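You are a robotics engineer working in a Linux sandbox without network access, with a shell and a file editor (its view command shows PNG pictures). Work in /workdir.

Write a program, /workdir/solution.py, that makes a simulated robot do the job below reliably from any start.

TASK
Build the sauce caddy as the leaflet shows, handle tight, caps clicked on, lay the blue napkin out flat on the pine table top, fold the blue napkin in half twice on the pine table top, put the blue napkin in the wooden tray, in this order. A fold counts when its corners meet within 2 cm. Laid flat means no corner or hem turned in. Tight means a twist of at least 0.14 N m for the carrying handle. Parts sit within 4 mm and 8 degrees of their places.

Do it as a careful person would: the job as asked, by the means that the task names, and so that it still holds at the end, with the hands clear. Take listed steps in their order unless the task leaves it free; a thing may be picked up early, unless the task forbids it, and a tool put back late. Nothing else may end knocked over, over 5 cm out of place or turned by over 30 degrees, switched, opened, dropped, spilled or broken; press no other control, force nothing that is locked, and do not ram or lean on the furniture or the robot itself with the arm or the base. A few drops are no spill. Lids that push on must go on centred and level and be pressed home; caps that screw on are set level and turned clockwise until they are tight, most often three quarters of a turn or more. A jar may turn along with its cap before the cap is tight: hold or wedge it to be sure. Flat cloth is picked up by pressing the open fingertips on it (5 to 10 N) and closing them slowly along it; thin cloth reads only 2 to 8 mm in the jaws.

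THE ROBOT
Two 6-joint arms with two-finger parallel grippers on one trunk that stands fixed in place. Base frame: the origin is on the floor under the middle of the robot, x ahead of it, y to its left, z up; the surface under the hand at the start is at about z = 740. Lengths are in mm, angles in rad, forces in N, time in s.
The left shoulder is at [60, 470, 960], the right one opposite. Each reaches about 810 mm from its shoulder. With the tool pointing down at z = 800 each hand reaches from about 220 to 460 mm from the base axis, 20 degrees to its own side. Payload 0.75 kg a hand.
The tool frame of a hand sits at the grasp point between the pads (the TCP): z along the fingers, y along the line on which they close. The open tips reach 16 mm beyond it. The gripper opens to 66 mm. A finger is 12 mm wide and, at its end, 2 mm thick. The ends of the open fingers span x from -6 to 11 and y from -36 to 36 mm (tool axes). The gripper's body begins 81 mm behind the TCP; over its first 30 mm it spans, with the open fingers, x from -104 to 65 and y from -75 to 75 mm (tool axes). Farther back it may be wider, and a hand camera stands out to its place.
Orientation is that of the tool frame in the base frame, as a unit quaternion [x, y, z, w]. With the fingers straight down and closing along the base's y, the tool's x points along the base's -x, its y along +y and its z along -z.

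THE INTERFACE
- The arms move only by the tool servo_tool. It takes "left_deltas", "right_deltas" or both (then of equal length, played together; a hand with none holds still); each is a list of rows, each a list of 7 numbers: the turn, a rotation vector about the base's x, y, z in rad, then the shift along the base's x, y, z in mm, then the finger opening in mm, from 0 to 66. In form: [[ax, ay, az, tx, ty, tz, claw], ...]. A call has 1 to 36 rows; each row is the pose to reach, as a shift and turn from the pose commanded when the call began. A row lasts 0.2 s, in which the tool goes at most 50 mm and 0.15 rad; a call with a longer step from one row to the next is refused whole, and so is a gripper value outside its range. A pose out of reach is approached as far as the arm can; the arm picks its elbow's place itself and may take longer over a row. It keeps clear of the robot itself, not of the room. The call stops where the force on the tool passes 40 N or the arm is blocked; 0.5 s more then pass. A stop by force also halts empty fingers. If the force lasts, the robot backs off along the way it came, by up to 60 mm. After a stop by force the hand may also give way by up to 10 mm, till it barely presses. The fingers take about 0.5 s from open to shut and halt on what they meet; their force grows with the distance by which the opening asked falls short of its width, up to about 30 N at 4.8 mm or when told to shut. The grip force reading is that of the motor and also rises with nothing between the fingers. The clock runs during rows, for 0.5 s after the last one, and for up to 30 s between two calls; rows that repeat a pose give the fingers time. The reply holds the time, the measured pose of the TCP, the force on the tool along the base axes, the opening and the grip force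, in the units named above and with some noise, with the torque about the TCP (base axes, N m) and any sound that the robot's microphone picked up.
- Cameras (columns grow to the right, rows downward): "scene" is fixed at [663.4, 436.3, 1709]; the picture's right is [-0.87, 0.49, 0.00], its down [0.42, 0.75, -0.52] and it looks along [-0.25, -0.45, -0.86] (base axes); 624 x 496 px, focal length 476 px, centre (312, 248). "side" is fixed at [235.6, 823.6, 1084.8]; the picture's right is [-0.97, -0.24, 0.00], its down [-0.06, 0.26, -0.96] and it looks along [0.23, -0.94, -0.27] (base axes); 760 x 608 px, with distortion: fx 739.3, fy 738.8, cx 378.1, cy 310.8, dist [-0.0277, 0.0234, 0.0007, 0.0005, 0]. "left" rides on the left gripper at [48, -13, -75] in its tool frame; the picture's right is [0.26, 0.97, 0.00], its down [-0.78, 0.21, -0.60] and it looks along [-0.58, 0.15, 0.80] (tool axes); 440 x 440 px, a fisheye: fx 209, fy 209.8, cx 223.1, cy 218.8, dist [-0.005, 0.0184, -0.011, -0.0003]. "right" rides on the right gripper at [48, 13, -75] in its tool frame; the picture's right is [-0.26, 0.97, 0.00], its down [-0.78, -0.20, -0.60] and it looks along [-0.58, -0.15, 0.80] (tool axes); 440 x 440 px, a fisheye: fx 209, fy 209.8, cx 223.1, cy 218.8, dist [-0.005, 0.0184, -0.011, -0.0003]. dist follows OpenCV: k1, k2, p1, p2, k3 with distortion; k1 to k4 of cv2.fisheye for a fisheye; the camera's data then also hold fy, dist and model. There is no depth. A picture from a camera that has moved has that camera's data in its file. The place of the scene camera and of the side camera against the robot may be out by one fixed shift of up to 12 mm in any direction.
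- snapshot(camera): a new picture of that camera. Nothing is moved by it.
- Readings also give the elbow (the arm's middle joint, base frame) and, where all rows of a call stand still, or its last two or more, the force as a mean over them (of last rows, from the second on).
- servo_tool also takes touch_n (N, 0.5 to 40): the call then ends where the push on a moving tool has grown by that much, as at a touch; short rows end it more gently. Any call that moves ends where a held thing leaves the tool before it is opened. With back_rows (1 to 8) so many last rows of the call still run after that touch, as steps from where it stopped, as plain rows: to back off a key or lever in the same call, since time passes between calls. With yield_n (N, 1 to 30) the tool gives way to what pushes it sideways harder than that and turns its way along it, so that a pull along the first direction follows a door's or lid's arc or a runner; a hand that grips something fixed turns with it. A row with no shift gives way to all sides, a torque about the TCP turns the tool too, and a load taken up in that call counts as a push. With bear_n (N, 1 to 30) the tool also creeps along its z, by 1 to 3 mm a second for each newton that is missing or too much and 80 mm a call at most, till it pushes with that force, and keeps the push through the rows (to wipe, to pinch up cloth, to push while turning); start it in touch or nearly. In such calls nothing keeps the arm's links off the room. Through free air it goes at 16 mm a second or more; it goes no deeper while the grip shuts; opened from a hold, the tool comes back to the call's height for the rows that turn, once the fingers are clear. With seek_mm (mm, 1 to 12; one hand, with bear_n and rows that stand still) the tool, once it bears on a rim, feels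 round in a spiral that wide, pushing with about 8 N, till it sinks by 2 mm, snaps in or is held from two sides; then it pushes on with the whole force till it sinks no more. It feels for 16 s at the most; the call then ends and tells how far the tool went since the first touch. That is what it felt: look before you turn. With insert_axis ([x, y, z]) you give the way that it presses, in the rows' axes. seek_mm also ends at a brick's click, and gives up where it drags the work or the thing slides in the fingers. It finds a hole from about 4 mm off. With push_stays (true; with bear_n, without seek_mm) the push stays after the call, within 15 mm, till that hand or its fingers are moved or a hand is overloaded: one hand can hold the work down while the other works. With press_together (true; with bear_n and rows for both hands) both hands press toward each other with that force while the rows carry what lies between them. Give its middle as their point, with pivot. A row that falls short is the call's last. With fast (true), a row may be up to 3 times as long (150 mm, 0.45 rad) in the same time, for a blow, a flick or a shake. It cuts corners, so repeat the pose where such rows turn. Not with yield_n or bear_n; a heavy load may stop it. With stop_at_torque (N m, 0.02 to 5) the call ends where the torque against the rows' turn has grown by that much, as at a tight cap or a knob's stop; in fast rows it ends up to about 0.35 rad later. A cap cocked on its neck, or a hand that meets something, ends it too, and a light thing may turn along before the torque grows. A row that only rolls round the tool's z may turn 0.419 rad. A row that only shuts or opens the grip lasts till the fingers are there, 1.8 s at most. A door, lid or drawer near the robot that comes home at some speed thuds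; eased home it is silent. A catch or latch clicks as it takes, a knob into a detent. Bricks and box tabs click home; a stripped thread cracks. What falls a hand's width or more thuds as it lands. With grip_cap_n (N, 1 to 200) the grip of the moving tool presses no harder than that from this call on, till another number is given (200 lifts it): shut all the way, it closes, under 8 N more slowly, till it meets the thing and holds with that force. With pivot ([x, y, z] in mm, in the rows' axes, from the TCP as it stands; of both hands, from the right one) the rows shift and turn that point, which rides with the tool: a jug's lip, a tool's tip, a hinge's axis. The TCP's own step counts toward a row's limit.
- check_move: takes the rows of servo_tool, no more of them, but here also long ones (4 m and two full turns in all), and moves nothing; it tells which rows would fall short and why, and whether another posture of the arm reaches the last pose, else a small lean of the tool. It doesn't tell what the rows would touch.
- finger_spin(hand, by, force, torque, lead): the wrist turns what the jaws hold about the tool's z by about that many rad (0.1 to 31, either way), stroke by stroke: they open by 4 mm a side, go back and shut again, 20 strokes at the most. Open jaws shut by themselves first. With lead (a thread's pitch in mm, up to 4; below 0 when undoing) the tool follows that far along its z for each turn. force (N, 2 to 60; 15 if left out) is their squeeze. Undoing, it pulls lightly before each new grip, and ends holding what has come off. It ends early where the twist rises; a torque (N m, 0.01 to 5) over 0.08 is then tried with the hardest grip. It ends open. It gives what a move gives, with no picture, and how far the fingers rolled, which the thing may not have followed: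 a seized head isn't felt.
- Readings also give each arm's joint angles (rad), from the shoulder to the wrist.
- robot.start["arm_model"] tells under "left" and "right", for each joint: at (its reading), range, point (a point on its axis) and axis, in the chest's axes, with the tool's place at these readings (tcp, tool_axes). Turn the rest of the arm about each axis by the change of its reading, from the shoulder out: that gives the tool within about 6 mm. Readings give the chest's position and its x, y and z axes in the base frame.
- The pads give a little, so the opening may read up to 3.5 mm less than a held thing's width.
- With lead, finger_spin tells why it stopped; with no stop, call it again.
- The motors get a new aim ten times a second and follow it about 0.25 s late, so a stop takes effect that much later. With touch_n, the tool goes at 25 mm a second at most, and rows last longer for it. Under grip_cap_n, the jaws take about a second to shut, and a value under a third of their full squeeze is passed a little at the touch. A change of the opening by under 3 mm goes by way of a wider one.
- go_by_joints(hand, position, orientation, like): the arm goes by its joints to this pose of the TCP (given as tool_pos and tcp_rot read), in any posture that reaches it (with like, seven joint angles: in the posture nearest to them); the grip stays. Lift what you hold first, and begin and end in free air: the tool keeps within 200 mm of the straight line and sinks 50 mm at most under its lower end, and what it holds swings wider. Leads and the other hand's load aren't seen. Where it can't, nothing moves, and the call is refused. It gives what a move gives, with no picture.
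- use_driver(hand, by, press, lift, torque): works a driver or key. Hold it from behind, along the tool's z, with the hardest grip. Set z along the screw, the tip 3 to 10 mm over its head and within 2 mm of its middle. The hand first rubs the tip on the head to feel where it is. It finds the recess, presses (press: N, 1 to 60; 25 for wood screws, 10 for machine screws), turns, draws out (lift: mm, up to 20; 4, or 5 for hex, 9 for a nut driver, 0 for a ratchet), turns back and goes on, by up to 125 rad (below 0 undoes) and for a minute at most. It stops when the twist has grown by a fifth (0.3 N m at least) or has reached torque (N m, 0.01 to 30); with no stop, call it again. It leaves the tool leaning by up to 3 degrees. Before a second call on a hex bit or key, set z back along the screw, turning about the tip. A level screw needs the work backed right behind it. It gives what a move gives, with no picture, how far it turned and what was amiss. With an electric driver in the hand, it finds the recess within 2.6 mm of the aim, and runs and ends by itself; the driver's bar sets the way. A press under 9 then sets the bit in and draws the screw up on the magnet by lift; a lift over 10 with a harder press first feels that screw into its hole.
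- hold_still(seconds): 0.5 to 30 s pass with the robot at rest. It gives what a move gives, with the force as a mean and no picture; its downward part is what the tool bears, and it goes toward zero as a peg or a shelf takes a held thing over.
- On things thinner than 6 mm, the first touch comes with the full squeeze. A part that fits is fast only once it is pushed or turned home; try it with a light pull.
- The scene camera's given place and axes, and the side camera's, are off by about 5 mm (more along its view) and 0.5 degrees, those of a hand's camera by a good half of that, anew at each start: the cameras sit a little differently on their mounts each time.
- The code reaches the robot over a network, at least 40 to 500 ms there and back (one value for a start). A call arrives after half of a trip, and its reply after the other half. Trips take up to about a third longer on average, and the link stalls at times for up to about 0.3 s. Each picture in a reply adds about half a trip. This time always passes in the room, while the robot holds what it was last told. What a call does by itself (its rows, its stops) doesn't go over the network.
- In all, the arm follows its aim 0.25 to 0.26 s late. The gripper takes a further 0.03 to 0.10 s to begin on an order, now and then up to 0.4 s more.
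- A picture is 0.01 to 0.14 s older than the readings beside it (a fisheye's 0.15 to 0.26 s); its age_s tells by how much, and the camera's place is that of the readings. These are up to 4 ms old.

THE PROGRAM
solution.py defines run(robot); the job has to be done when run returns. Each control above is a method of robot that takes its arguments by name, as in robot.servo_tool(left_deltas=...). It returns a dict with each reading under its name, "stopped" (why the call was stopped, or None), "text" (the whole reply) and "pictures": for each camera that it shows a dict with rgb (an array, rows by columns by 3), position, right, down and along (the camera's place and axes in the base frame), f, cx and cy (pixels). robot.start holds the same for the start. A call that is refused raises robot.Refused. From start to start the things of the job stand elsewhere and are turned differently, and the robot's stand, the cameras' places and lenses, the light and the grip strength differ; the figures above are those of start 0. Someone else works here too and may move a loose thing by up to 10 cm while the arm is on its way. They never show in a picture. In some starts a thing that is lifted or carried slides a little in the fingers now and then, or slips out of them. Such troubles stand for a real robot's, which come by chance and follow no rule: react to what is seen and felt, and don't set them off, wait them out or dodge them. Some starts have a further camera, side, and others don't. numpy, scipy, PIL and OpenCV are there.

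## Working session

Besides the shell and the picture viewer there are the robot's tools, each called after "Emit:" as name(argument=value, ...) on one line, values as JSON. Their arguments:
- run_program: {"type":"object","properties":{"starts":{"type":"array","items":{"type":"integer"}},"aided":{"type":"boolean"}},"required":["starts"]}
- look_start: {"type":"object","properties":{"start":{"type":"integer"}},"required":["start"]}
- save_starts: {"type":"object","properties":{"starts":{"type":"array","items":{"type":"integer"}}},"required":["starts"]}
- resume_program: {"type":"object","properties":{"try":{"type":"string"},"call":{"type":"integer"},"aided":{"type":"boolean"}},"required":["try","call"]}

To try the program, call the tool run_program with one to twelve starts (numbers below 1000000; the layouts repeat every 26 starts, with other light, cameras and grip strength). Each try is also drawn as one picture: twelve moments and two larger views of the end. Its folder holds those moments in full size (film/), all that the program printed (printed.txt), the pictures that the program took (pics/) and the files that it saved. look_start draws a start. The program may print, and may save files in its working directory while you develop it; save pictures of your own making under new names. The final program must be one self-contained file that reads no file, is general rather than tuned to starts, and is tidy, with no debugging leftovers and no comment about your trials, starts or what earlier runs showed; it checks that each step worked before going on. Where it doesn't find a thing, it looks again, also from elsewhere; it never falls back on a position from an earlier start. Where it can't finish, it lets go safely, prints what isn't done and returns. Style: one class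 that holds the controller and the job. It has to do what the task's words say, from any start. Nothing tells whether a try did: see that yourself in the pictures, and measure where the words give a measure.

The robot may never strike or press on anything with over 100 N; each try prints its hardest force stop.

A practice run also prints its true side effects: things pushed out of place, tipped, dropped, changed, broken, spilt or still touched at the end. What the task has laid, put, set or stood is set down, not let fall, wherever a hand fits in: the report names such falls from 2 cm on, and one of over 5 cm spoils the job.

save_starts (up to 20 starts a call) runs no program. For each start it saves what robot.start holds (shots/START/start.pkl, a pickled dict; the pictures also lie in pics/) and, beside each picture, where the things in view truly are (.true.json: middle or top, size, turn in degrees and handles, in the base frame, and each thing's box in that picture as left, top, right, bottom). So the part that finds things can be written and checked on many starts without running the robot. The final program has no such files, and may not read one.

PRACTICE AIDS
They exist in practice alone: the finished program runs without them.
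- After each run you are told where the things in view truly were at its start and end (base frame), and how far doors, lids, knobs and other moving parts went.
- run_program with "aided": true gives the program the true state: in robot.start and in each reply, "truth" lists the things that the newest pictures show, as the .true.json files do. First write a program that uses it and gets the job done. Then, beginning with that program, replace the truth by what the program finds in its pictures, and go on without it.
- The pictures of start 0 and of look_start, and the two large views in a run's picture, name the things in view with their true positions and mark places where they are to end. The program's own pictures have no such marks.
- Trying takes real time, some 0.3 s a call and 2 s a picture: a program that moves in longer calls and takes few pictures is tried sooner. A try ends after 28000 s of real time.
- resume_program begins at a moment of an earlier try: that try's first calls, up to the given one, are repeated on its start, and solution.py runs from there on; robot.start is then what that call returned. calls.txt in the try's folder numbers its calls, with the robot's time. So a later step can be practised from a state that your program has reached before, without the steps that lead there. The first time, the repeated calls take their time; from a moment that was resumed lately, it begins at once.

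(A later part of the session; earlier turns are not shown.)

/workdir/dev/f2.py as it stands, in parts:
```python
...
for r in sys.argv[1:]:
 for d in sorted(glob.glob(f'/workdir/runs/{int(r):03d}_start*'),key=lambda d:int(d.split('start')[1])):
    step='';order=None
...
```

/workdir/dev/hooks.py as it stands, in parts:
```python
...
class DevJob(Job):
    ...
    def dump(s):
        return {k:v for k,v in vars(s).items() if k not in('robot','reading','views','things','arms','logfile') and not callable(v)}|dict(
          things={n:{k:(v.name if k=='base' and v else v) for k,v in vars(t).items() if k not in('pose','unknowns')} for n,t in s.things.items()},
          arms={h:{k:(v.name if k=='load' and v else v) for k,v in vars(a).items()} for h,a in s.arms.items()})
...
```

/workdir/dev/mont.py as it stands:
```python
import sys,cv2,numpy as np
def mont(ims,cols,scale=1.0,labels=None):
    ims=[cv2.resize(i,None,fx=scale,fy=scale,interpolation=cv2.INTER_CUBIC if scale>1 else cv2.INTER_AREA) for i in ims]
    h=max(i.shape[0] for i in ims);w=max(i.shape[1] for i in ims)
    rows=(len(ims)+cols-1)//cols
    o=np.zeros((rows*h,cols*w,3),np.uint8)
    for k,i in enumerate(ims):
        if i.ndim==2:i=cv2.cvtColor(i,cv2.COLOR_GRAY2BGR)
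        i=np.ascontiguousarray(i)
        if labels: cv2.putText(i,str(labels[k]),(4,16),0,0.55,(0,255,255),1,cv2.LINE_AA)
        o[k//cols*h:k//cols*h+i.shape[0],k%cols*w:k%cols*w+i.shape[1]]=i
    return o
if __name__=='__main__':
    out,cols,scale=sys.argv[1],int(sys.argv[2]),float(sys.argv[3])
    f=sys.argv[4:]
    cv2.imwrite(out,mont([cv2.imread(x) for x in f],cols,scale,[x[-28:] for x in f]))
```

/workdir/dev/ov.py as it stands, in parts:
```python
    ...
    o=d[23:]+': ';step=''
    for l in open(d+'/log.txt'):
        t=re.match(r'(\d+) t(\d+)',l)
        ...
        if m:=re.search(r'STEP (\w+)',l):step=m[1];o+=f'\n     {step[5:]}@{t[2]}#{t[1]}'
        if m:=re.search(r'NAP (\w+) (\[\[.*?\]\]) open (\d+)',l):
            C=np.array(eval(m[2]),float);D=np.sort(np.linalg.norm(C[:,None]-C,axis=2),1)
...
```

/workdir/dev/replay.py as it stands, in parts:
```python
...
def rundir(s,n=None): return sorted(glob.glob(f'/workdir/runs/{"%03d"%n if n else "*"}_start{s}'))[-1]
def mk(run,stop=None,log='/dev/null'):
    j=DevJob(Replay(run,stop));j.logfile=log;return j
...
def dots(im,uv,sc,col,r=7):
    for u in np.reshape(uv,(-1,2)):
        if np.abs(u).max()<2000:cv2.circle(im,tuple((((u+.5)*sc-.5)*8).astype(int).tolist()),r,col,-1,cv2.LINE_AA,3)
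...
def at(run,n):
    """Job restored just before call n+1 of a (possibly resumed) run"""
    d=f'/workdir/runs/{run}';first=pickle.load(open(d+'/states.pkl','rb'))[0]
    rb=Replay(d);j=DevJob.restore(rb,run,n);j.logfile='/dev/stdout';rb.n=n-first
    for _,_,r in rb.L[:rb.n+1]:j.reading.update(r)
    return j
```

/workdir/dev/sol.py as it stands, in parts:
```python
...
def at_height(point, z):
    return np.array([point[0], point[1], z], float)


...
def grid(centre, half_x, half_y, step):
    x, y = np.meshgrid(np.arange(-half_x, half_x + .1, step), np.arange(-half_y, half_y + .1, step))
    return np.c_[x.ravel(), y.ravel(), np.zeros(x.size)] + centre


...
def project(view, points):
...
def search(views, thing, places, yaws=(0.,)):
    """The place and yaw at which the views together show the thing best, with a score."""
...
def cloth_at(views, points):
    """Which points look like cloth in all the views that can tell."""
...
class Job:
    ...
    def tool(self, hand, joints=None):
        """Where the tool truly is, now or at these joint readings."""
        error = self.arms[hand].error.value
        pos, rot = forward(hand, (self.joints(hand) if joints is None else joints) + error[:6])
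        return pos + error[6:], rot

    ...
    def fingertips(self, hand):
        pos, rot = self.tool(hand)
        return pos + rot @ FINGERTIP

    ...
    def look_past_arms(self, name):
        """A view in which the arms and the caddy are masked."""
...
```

View /workdir/v/a.png

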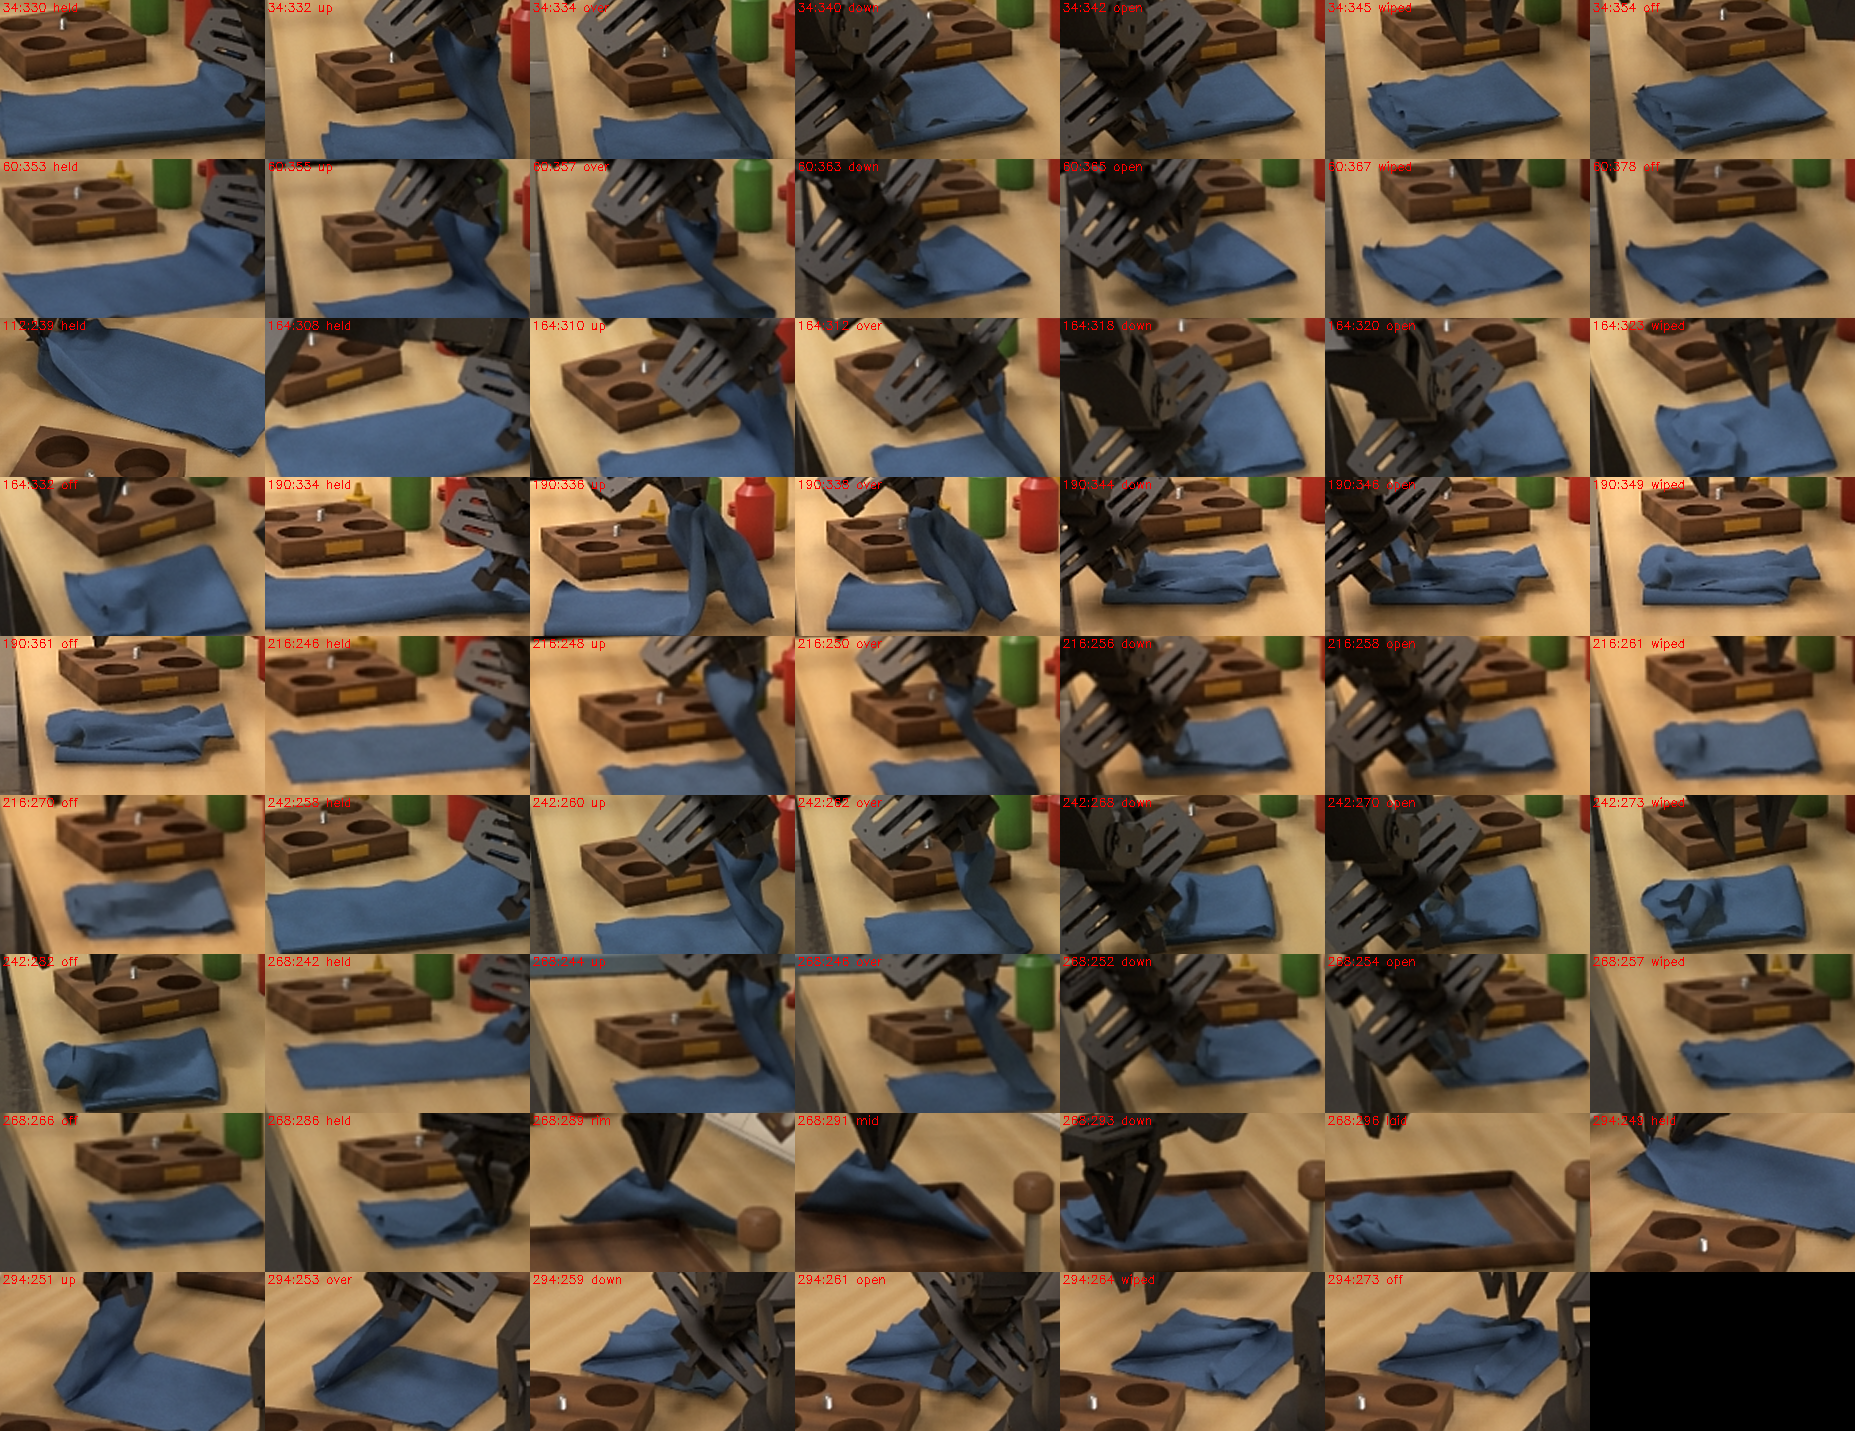

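```bash
cd /workdir/dev; cat > ly.py <<'E'
from replay import *
import re,glob
ims=[];D=[]
for r in sys.argv[1:]:
 for d in sorted(glob.glob(f'/workdir/runs/{int(r):03d}_start*')):
    ls=open(d+'/log.txt').read().split('\n');L=None
    for l,nx in zip(ls,ls[1:]):
        if m:=re.search(r'^(\d+) .*LYING (\S+) (\S+) (\[.*?\]) (\[.*?\])',l):
            n=int(m[1]);tip=np.array(eval(m[4]));inw=np.array(eval(m[5]));j=at(d.split('/')[-1],n-1);j.logfile='/dev/null';v=j.look_past_arms('left')
            C=np.array(eval(re.search(r'(\[\[.*?\]\])',nx)[1]),float);C=C[np.argsort(-C[:,0])[:2]]
            D.append((d[14:],v,tip,inw,C,j.fingertips('left')))
            im=np.ascontiguousarray((255*np.clip(v.smooth/j.cameras['left'].pine*(200,160,105),0,1)**.8).astype(np.uint8)[...,::-1])
            dots(im,project(v,C),1,(0,0,255),20);dots(im,project(v,at_height(tip+inw*8,743)+grid(np.zeros(3),10,10,20)),1,(0,255,255),14)
            dots(im,project(v,at_height(tip,743)+grid(np.array([0,-40.,0]),0,40,10)),1,(0,255,0),10)
            im=cv2.resize(im[60:330,90:360],(310,310));cv2.putText(im,d[14:]+' z%d'%(C[:,2].min()-740),(2,14),0,.5,(0,0,255));ims.append(im)
pickle.dump(D,open('/tmp/ly.pkl','wb'))
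ims+=[0*ims[0]]*(-len(ims)%6)
cv2.imwrite('/workdir/v/a.png',np.vstack([np.hstack(ims[i:i+6]) for i in range(0,len(ims),6)]))
E
timeout 500 python3 ly.py 96 95 94; grep -h UNTIDY ../runs/096_start{34,164,216,242,268}/log.txt | uniq -f2
```

```text
275 t591 UNTIDY 13.8 0.07 [297. 138. 295. 138.]
300 t638 UNTIDY 12.6 0.05 [298. 139. 295. 140.]
359 t746 UNTIDY 13.2 0.08 [140. 148. 144. 143.]
278 t558 UNTIDY 6.7 0.04 [296. 139. 289. 143.]
337 t661 UNTIDY 12.6 0.59 [150. 155. 149. 132.]
366 t720 UNTIDY 11.7 0.14 [147. 151. 151. 142.]
395 t780 UNTIDY 13.0 0.09 [146. 154. 152. 142.]
214 t476 UNTIDY 9.3 0.03 [298. 140. 287. 142.]
275 t598 UNTIDY 11.2 0.23 [148. 151. 149. 141.]
307 t668 UNTIDY 14.4 0.09 [148. 151. 150. 144.]
337 t735 UNTIDY 15.9 0.07 [148. 149. 149. 146.]
228 t542 UNTIDY 8.0 0.04 [295. 143. 290. 142.]
287 t670 UNTIDY 23.0 0.35 [144. 168. 157. 128.]
317 t744 UNTIDY 23.4 0.25 [146. 163. 153. 143.]
211 t434 UNTIDY 8.2 0.03 [297. 142. 289. 141.]
271 t543 UNTIDY 10.4 0.05 [144. 145. 154. 148.]
299 t597 UNTIDY 10.1 0.41 [154. 155. 140. 145.]Traceback (most recent call last):
  File "/workdir/dev/ly.py", line 16, in <module>
    pickle.dump(D,open('/tmp/ly.pkl','wb'))
    ~~~~~~~~~~~^^^^^^^^^^^^^^^^^^^^^^^^^^^^
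AttributeError: Can't get local object 'Job.look.<locals>.<lambda>'
```

View /workdir/v/a.png

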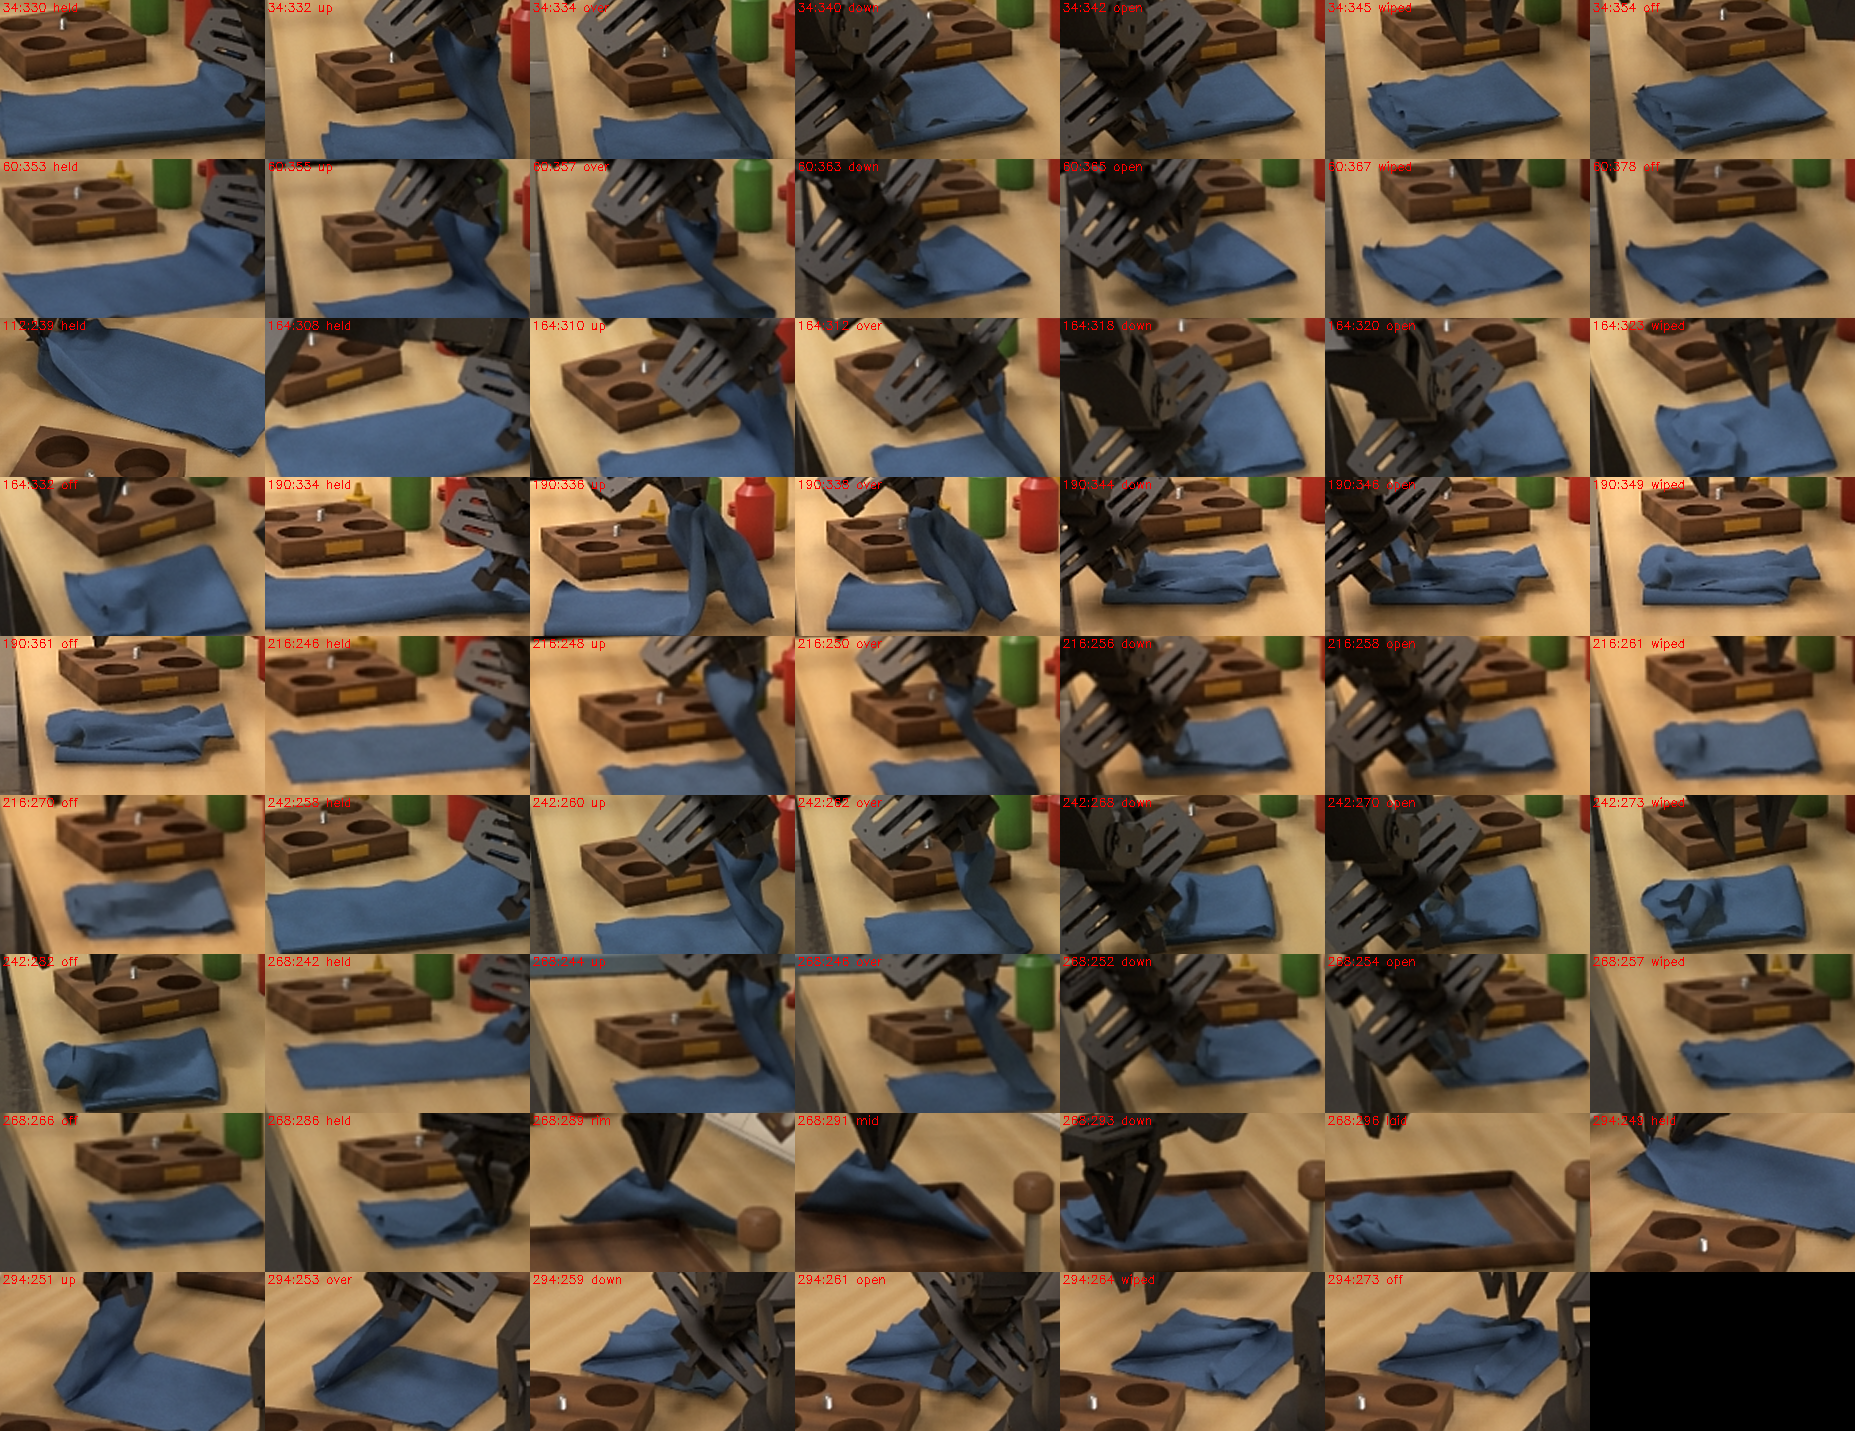

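```bash
cd /workdir/dev; sed -i "s/D.append((d\[14:\],v,/D.append((d[14:],Record(**{k:x for k,x in vars(v).items() if not callable(x)}),/" ly.py; timeout 500 python3 ly.py 96 95 94 && echo ok
```

```text
Traceback (most recent call last):
  File "/workdir/dev/ly.py", line 16, in <module>
    pickle.dump(D,open('/tmp/ly.pkl','wb'))
    ~~~~~~~~~~~^^^^^^^^^^^^^^^^^^^^^^^^^^^^
AttributeError: Can't get local object 'Job.look.<locals>.<lambda>'
```

```bash
cd /workdir/dev; sed -i "s/^pickle.dump.*//" ly.py; timeout 500 python3 ly.py 96 95 94 && echo ok
```

```text
ok
```

View /workdir/v/a.png

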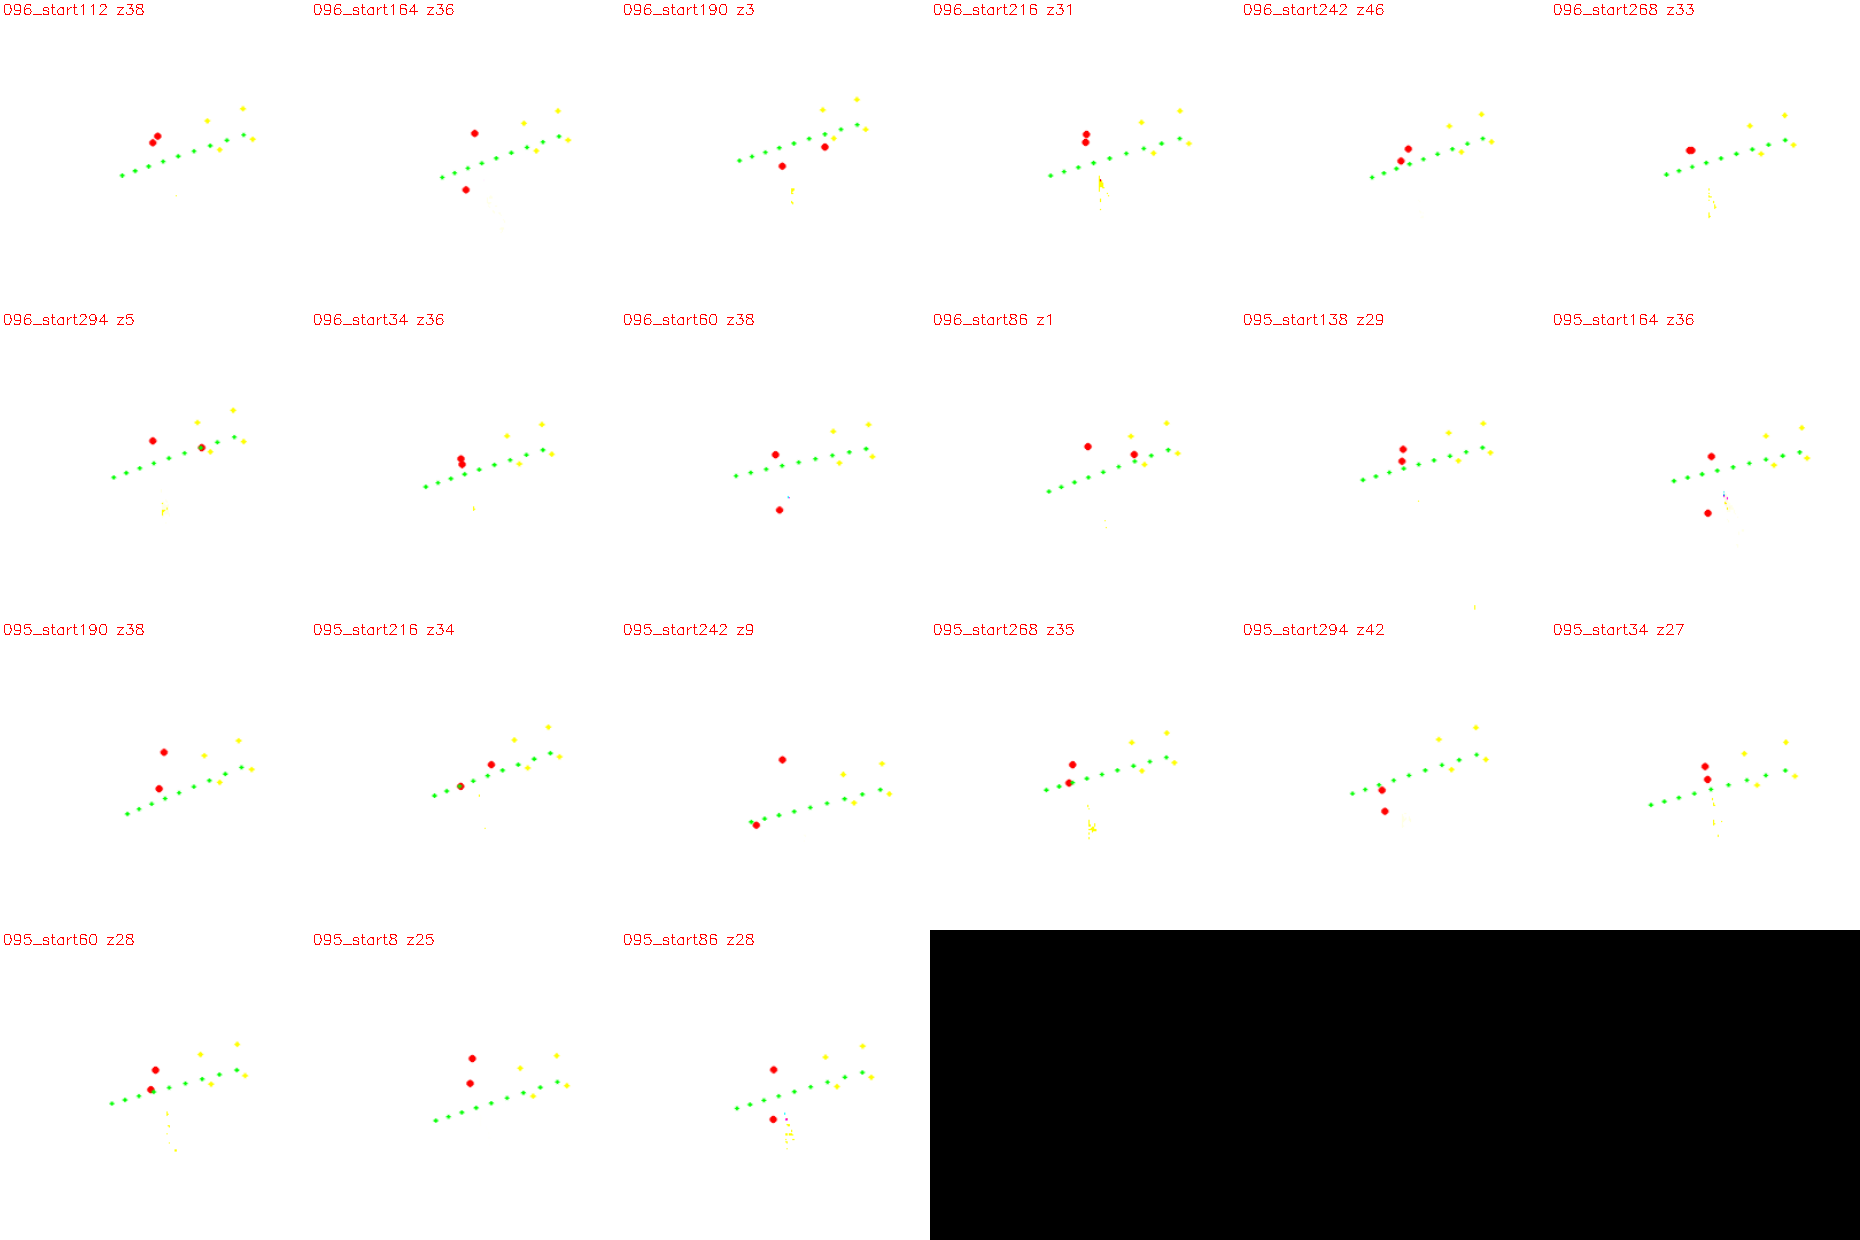

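```bash
cd /workdir/dev; sed -i "s/v.smooth\/j.cameras/v.smooth\/255\/j.cameras/" ly.py; timeout 500 python3 ly.py 96 95 && echo ok
```

```text
ok
```

View /workdir/v/a.png

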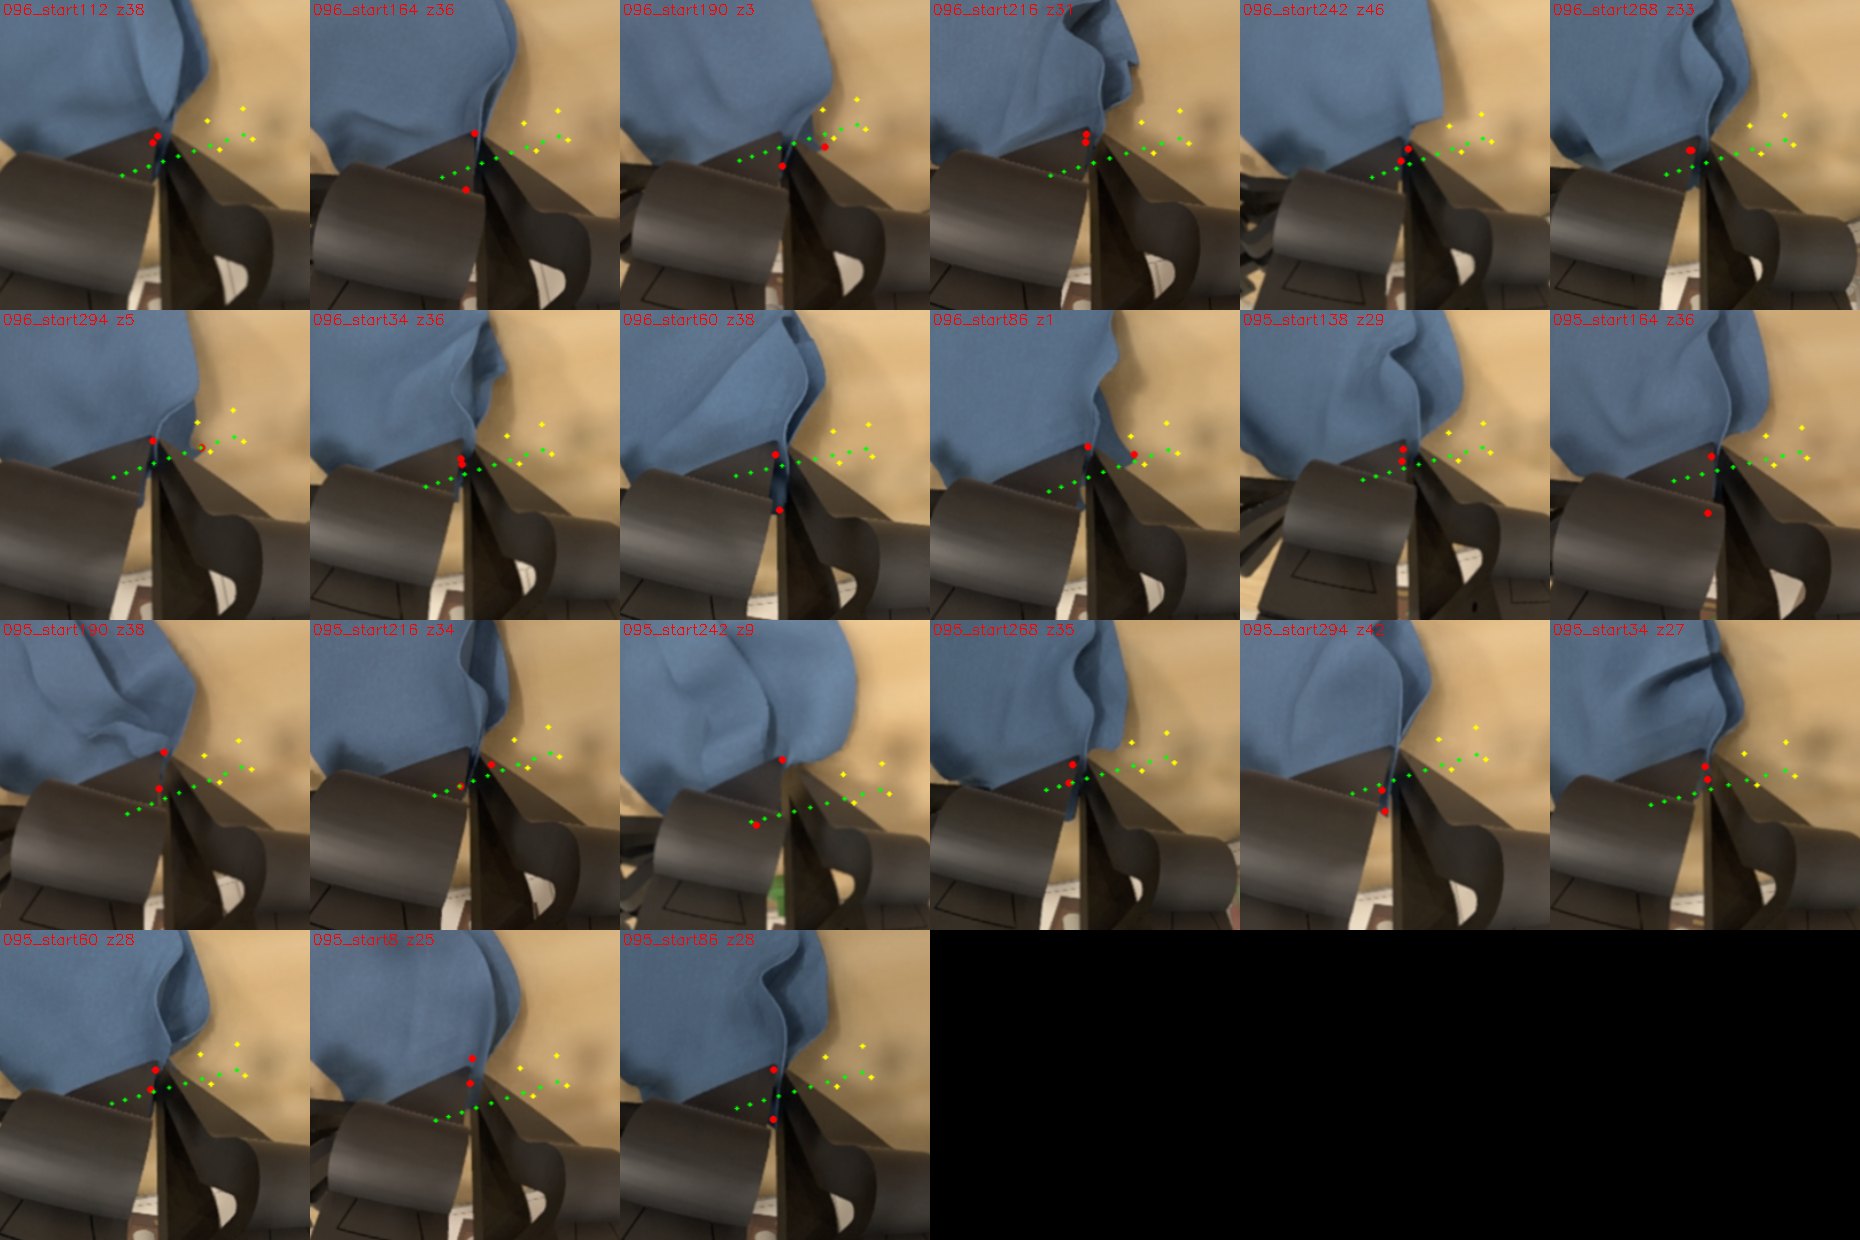

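```bash
cd /workdir/dev; cat > ly2.py <<'E'
from replay import *
import re,glob
for r in sys.argv[1:]:
 for d in sorted(glob.glob(f'/workdir/runs/{int(r):03d}_start*')):
    ls=open(d+'/log.txt').read().split('\n')
    for i,l in enumerate(ls):
        if m:=re.search(r'^(\d+) .*LYING (\S+)',l):
            n=int(m[1]);j=at(d.split('/')[-1],n-1);j.logfile='/dev/null';v=j.look_past_arms('left');inw=np.array([-.7,-.7,0])
            nx=next(x for x in ls[i:] if 'HANG' in x)
            C=np.array(eval(re.search(r'(\[\[.*?\]\])',nx)[1]),float);C=C[np.argsort(-C[:,0])[:2]]
            p,R=j.tool('left');s=-np.sign(R[:,1]@inw)
            print(d[14:].ljust(14),nx.split()[3],'z%3d'%(C[:,2].min()-740),[int(cloth_at([v],p+grid(np.array([x,s*12,16.]),1.5,7,.5)@R.T).sum()) for x in (14,12,10,8,6,4,2)])
E
timeout 500 python3 ly2.py 96 95 94
```

```text
096_start112   lying z 38 [3, 5, 1, 0, 0, 0, 0]
096_start164   lying z 36 [0, 0, 0, 0, 0, 0, 0]
096_start190   lying z  3 [85, 95, 91, 52, 11, 0, 0]
096_start216   lying z 31 [0, 3, 5, 1, 0, 0, 0]
096_start242   lying z 46 [0, 0, 0, 0, 0, 0, 0]
096_start268   lying z 33 [19, 8, 1, 0, 0, 0, 0]
096_start294   lying z  5 [127, 130, 125, 100, 43, 3, 0]
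096_start34    lying z 36 [0, 0, 0, 0, 0, 0, 0]
096_start60    lying z 38 [14, 11, 3, 0, 0, 0, 0]
096_start86    lying z  1 [92, 127, 166, 157, 91, 25, 0]
095_start138   lying z 29 [45, 26, 9, 0, 0, 0, 0]
095_start164   lying z 36 [7, 0, 0, 0, 0, 0, 0]
095_start190   lying z 38 [1, 0, 0, 0, 0, 0, 0]
095_start216   lying z 34 [0, 0, 0, 0, 0, 0, 0]
095_start242   lying z  9 [192, 166, 120, 40, 0, 0, 0]
095_start268   lying z 35 [78, 10, 0, 0, 0, 0, 0]
095_start294   lying z 42 [0, 0, 0, 0, 0, 0, 0]
095_start34    lying z 27 [0, 0, 0, 0, 0, 0, 0]
095_start60    lying z 28 [1, 0, 0, 0, 0, 0, 0]
095_start8     lying z 25 [10, 7, 4, 0, 0, 0, 0]
095_start86    lying z 28 [11, 2, 0, 0, 0, 0, 0]
094_start27    lying z 33 [0, 0, 0, 0, 0, 0, 0]
094_start28    lying z 27 [0, 0, 0, 0, 0, 0, 0]
094_start29    lying z  1 [94, 139, 156, 96, 21, 0, 0]
094_start30    lying z  1 [174, 193, 201, 163, 79, 14, 0]
094_start35    lying z  1 [152, 159, 146, 100, 27, 0, 0]
094_start36    lying z 38 [0, 0, 0, 0, 0, 0, 0]
094_start41    lying z 10 [171, 134, 99, 37, 0, 0, 0]
094_start44    lying z 35 [0, 0, 0, 0, 0, 0, 0]
094_start45    lying z  1 [0, 0, 0, 0, 0, 0, 0]
094_start48    lying z 12 [0, 0, 0, 0, 0, 0, 0]
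```

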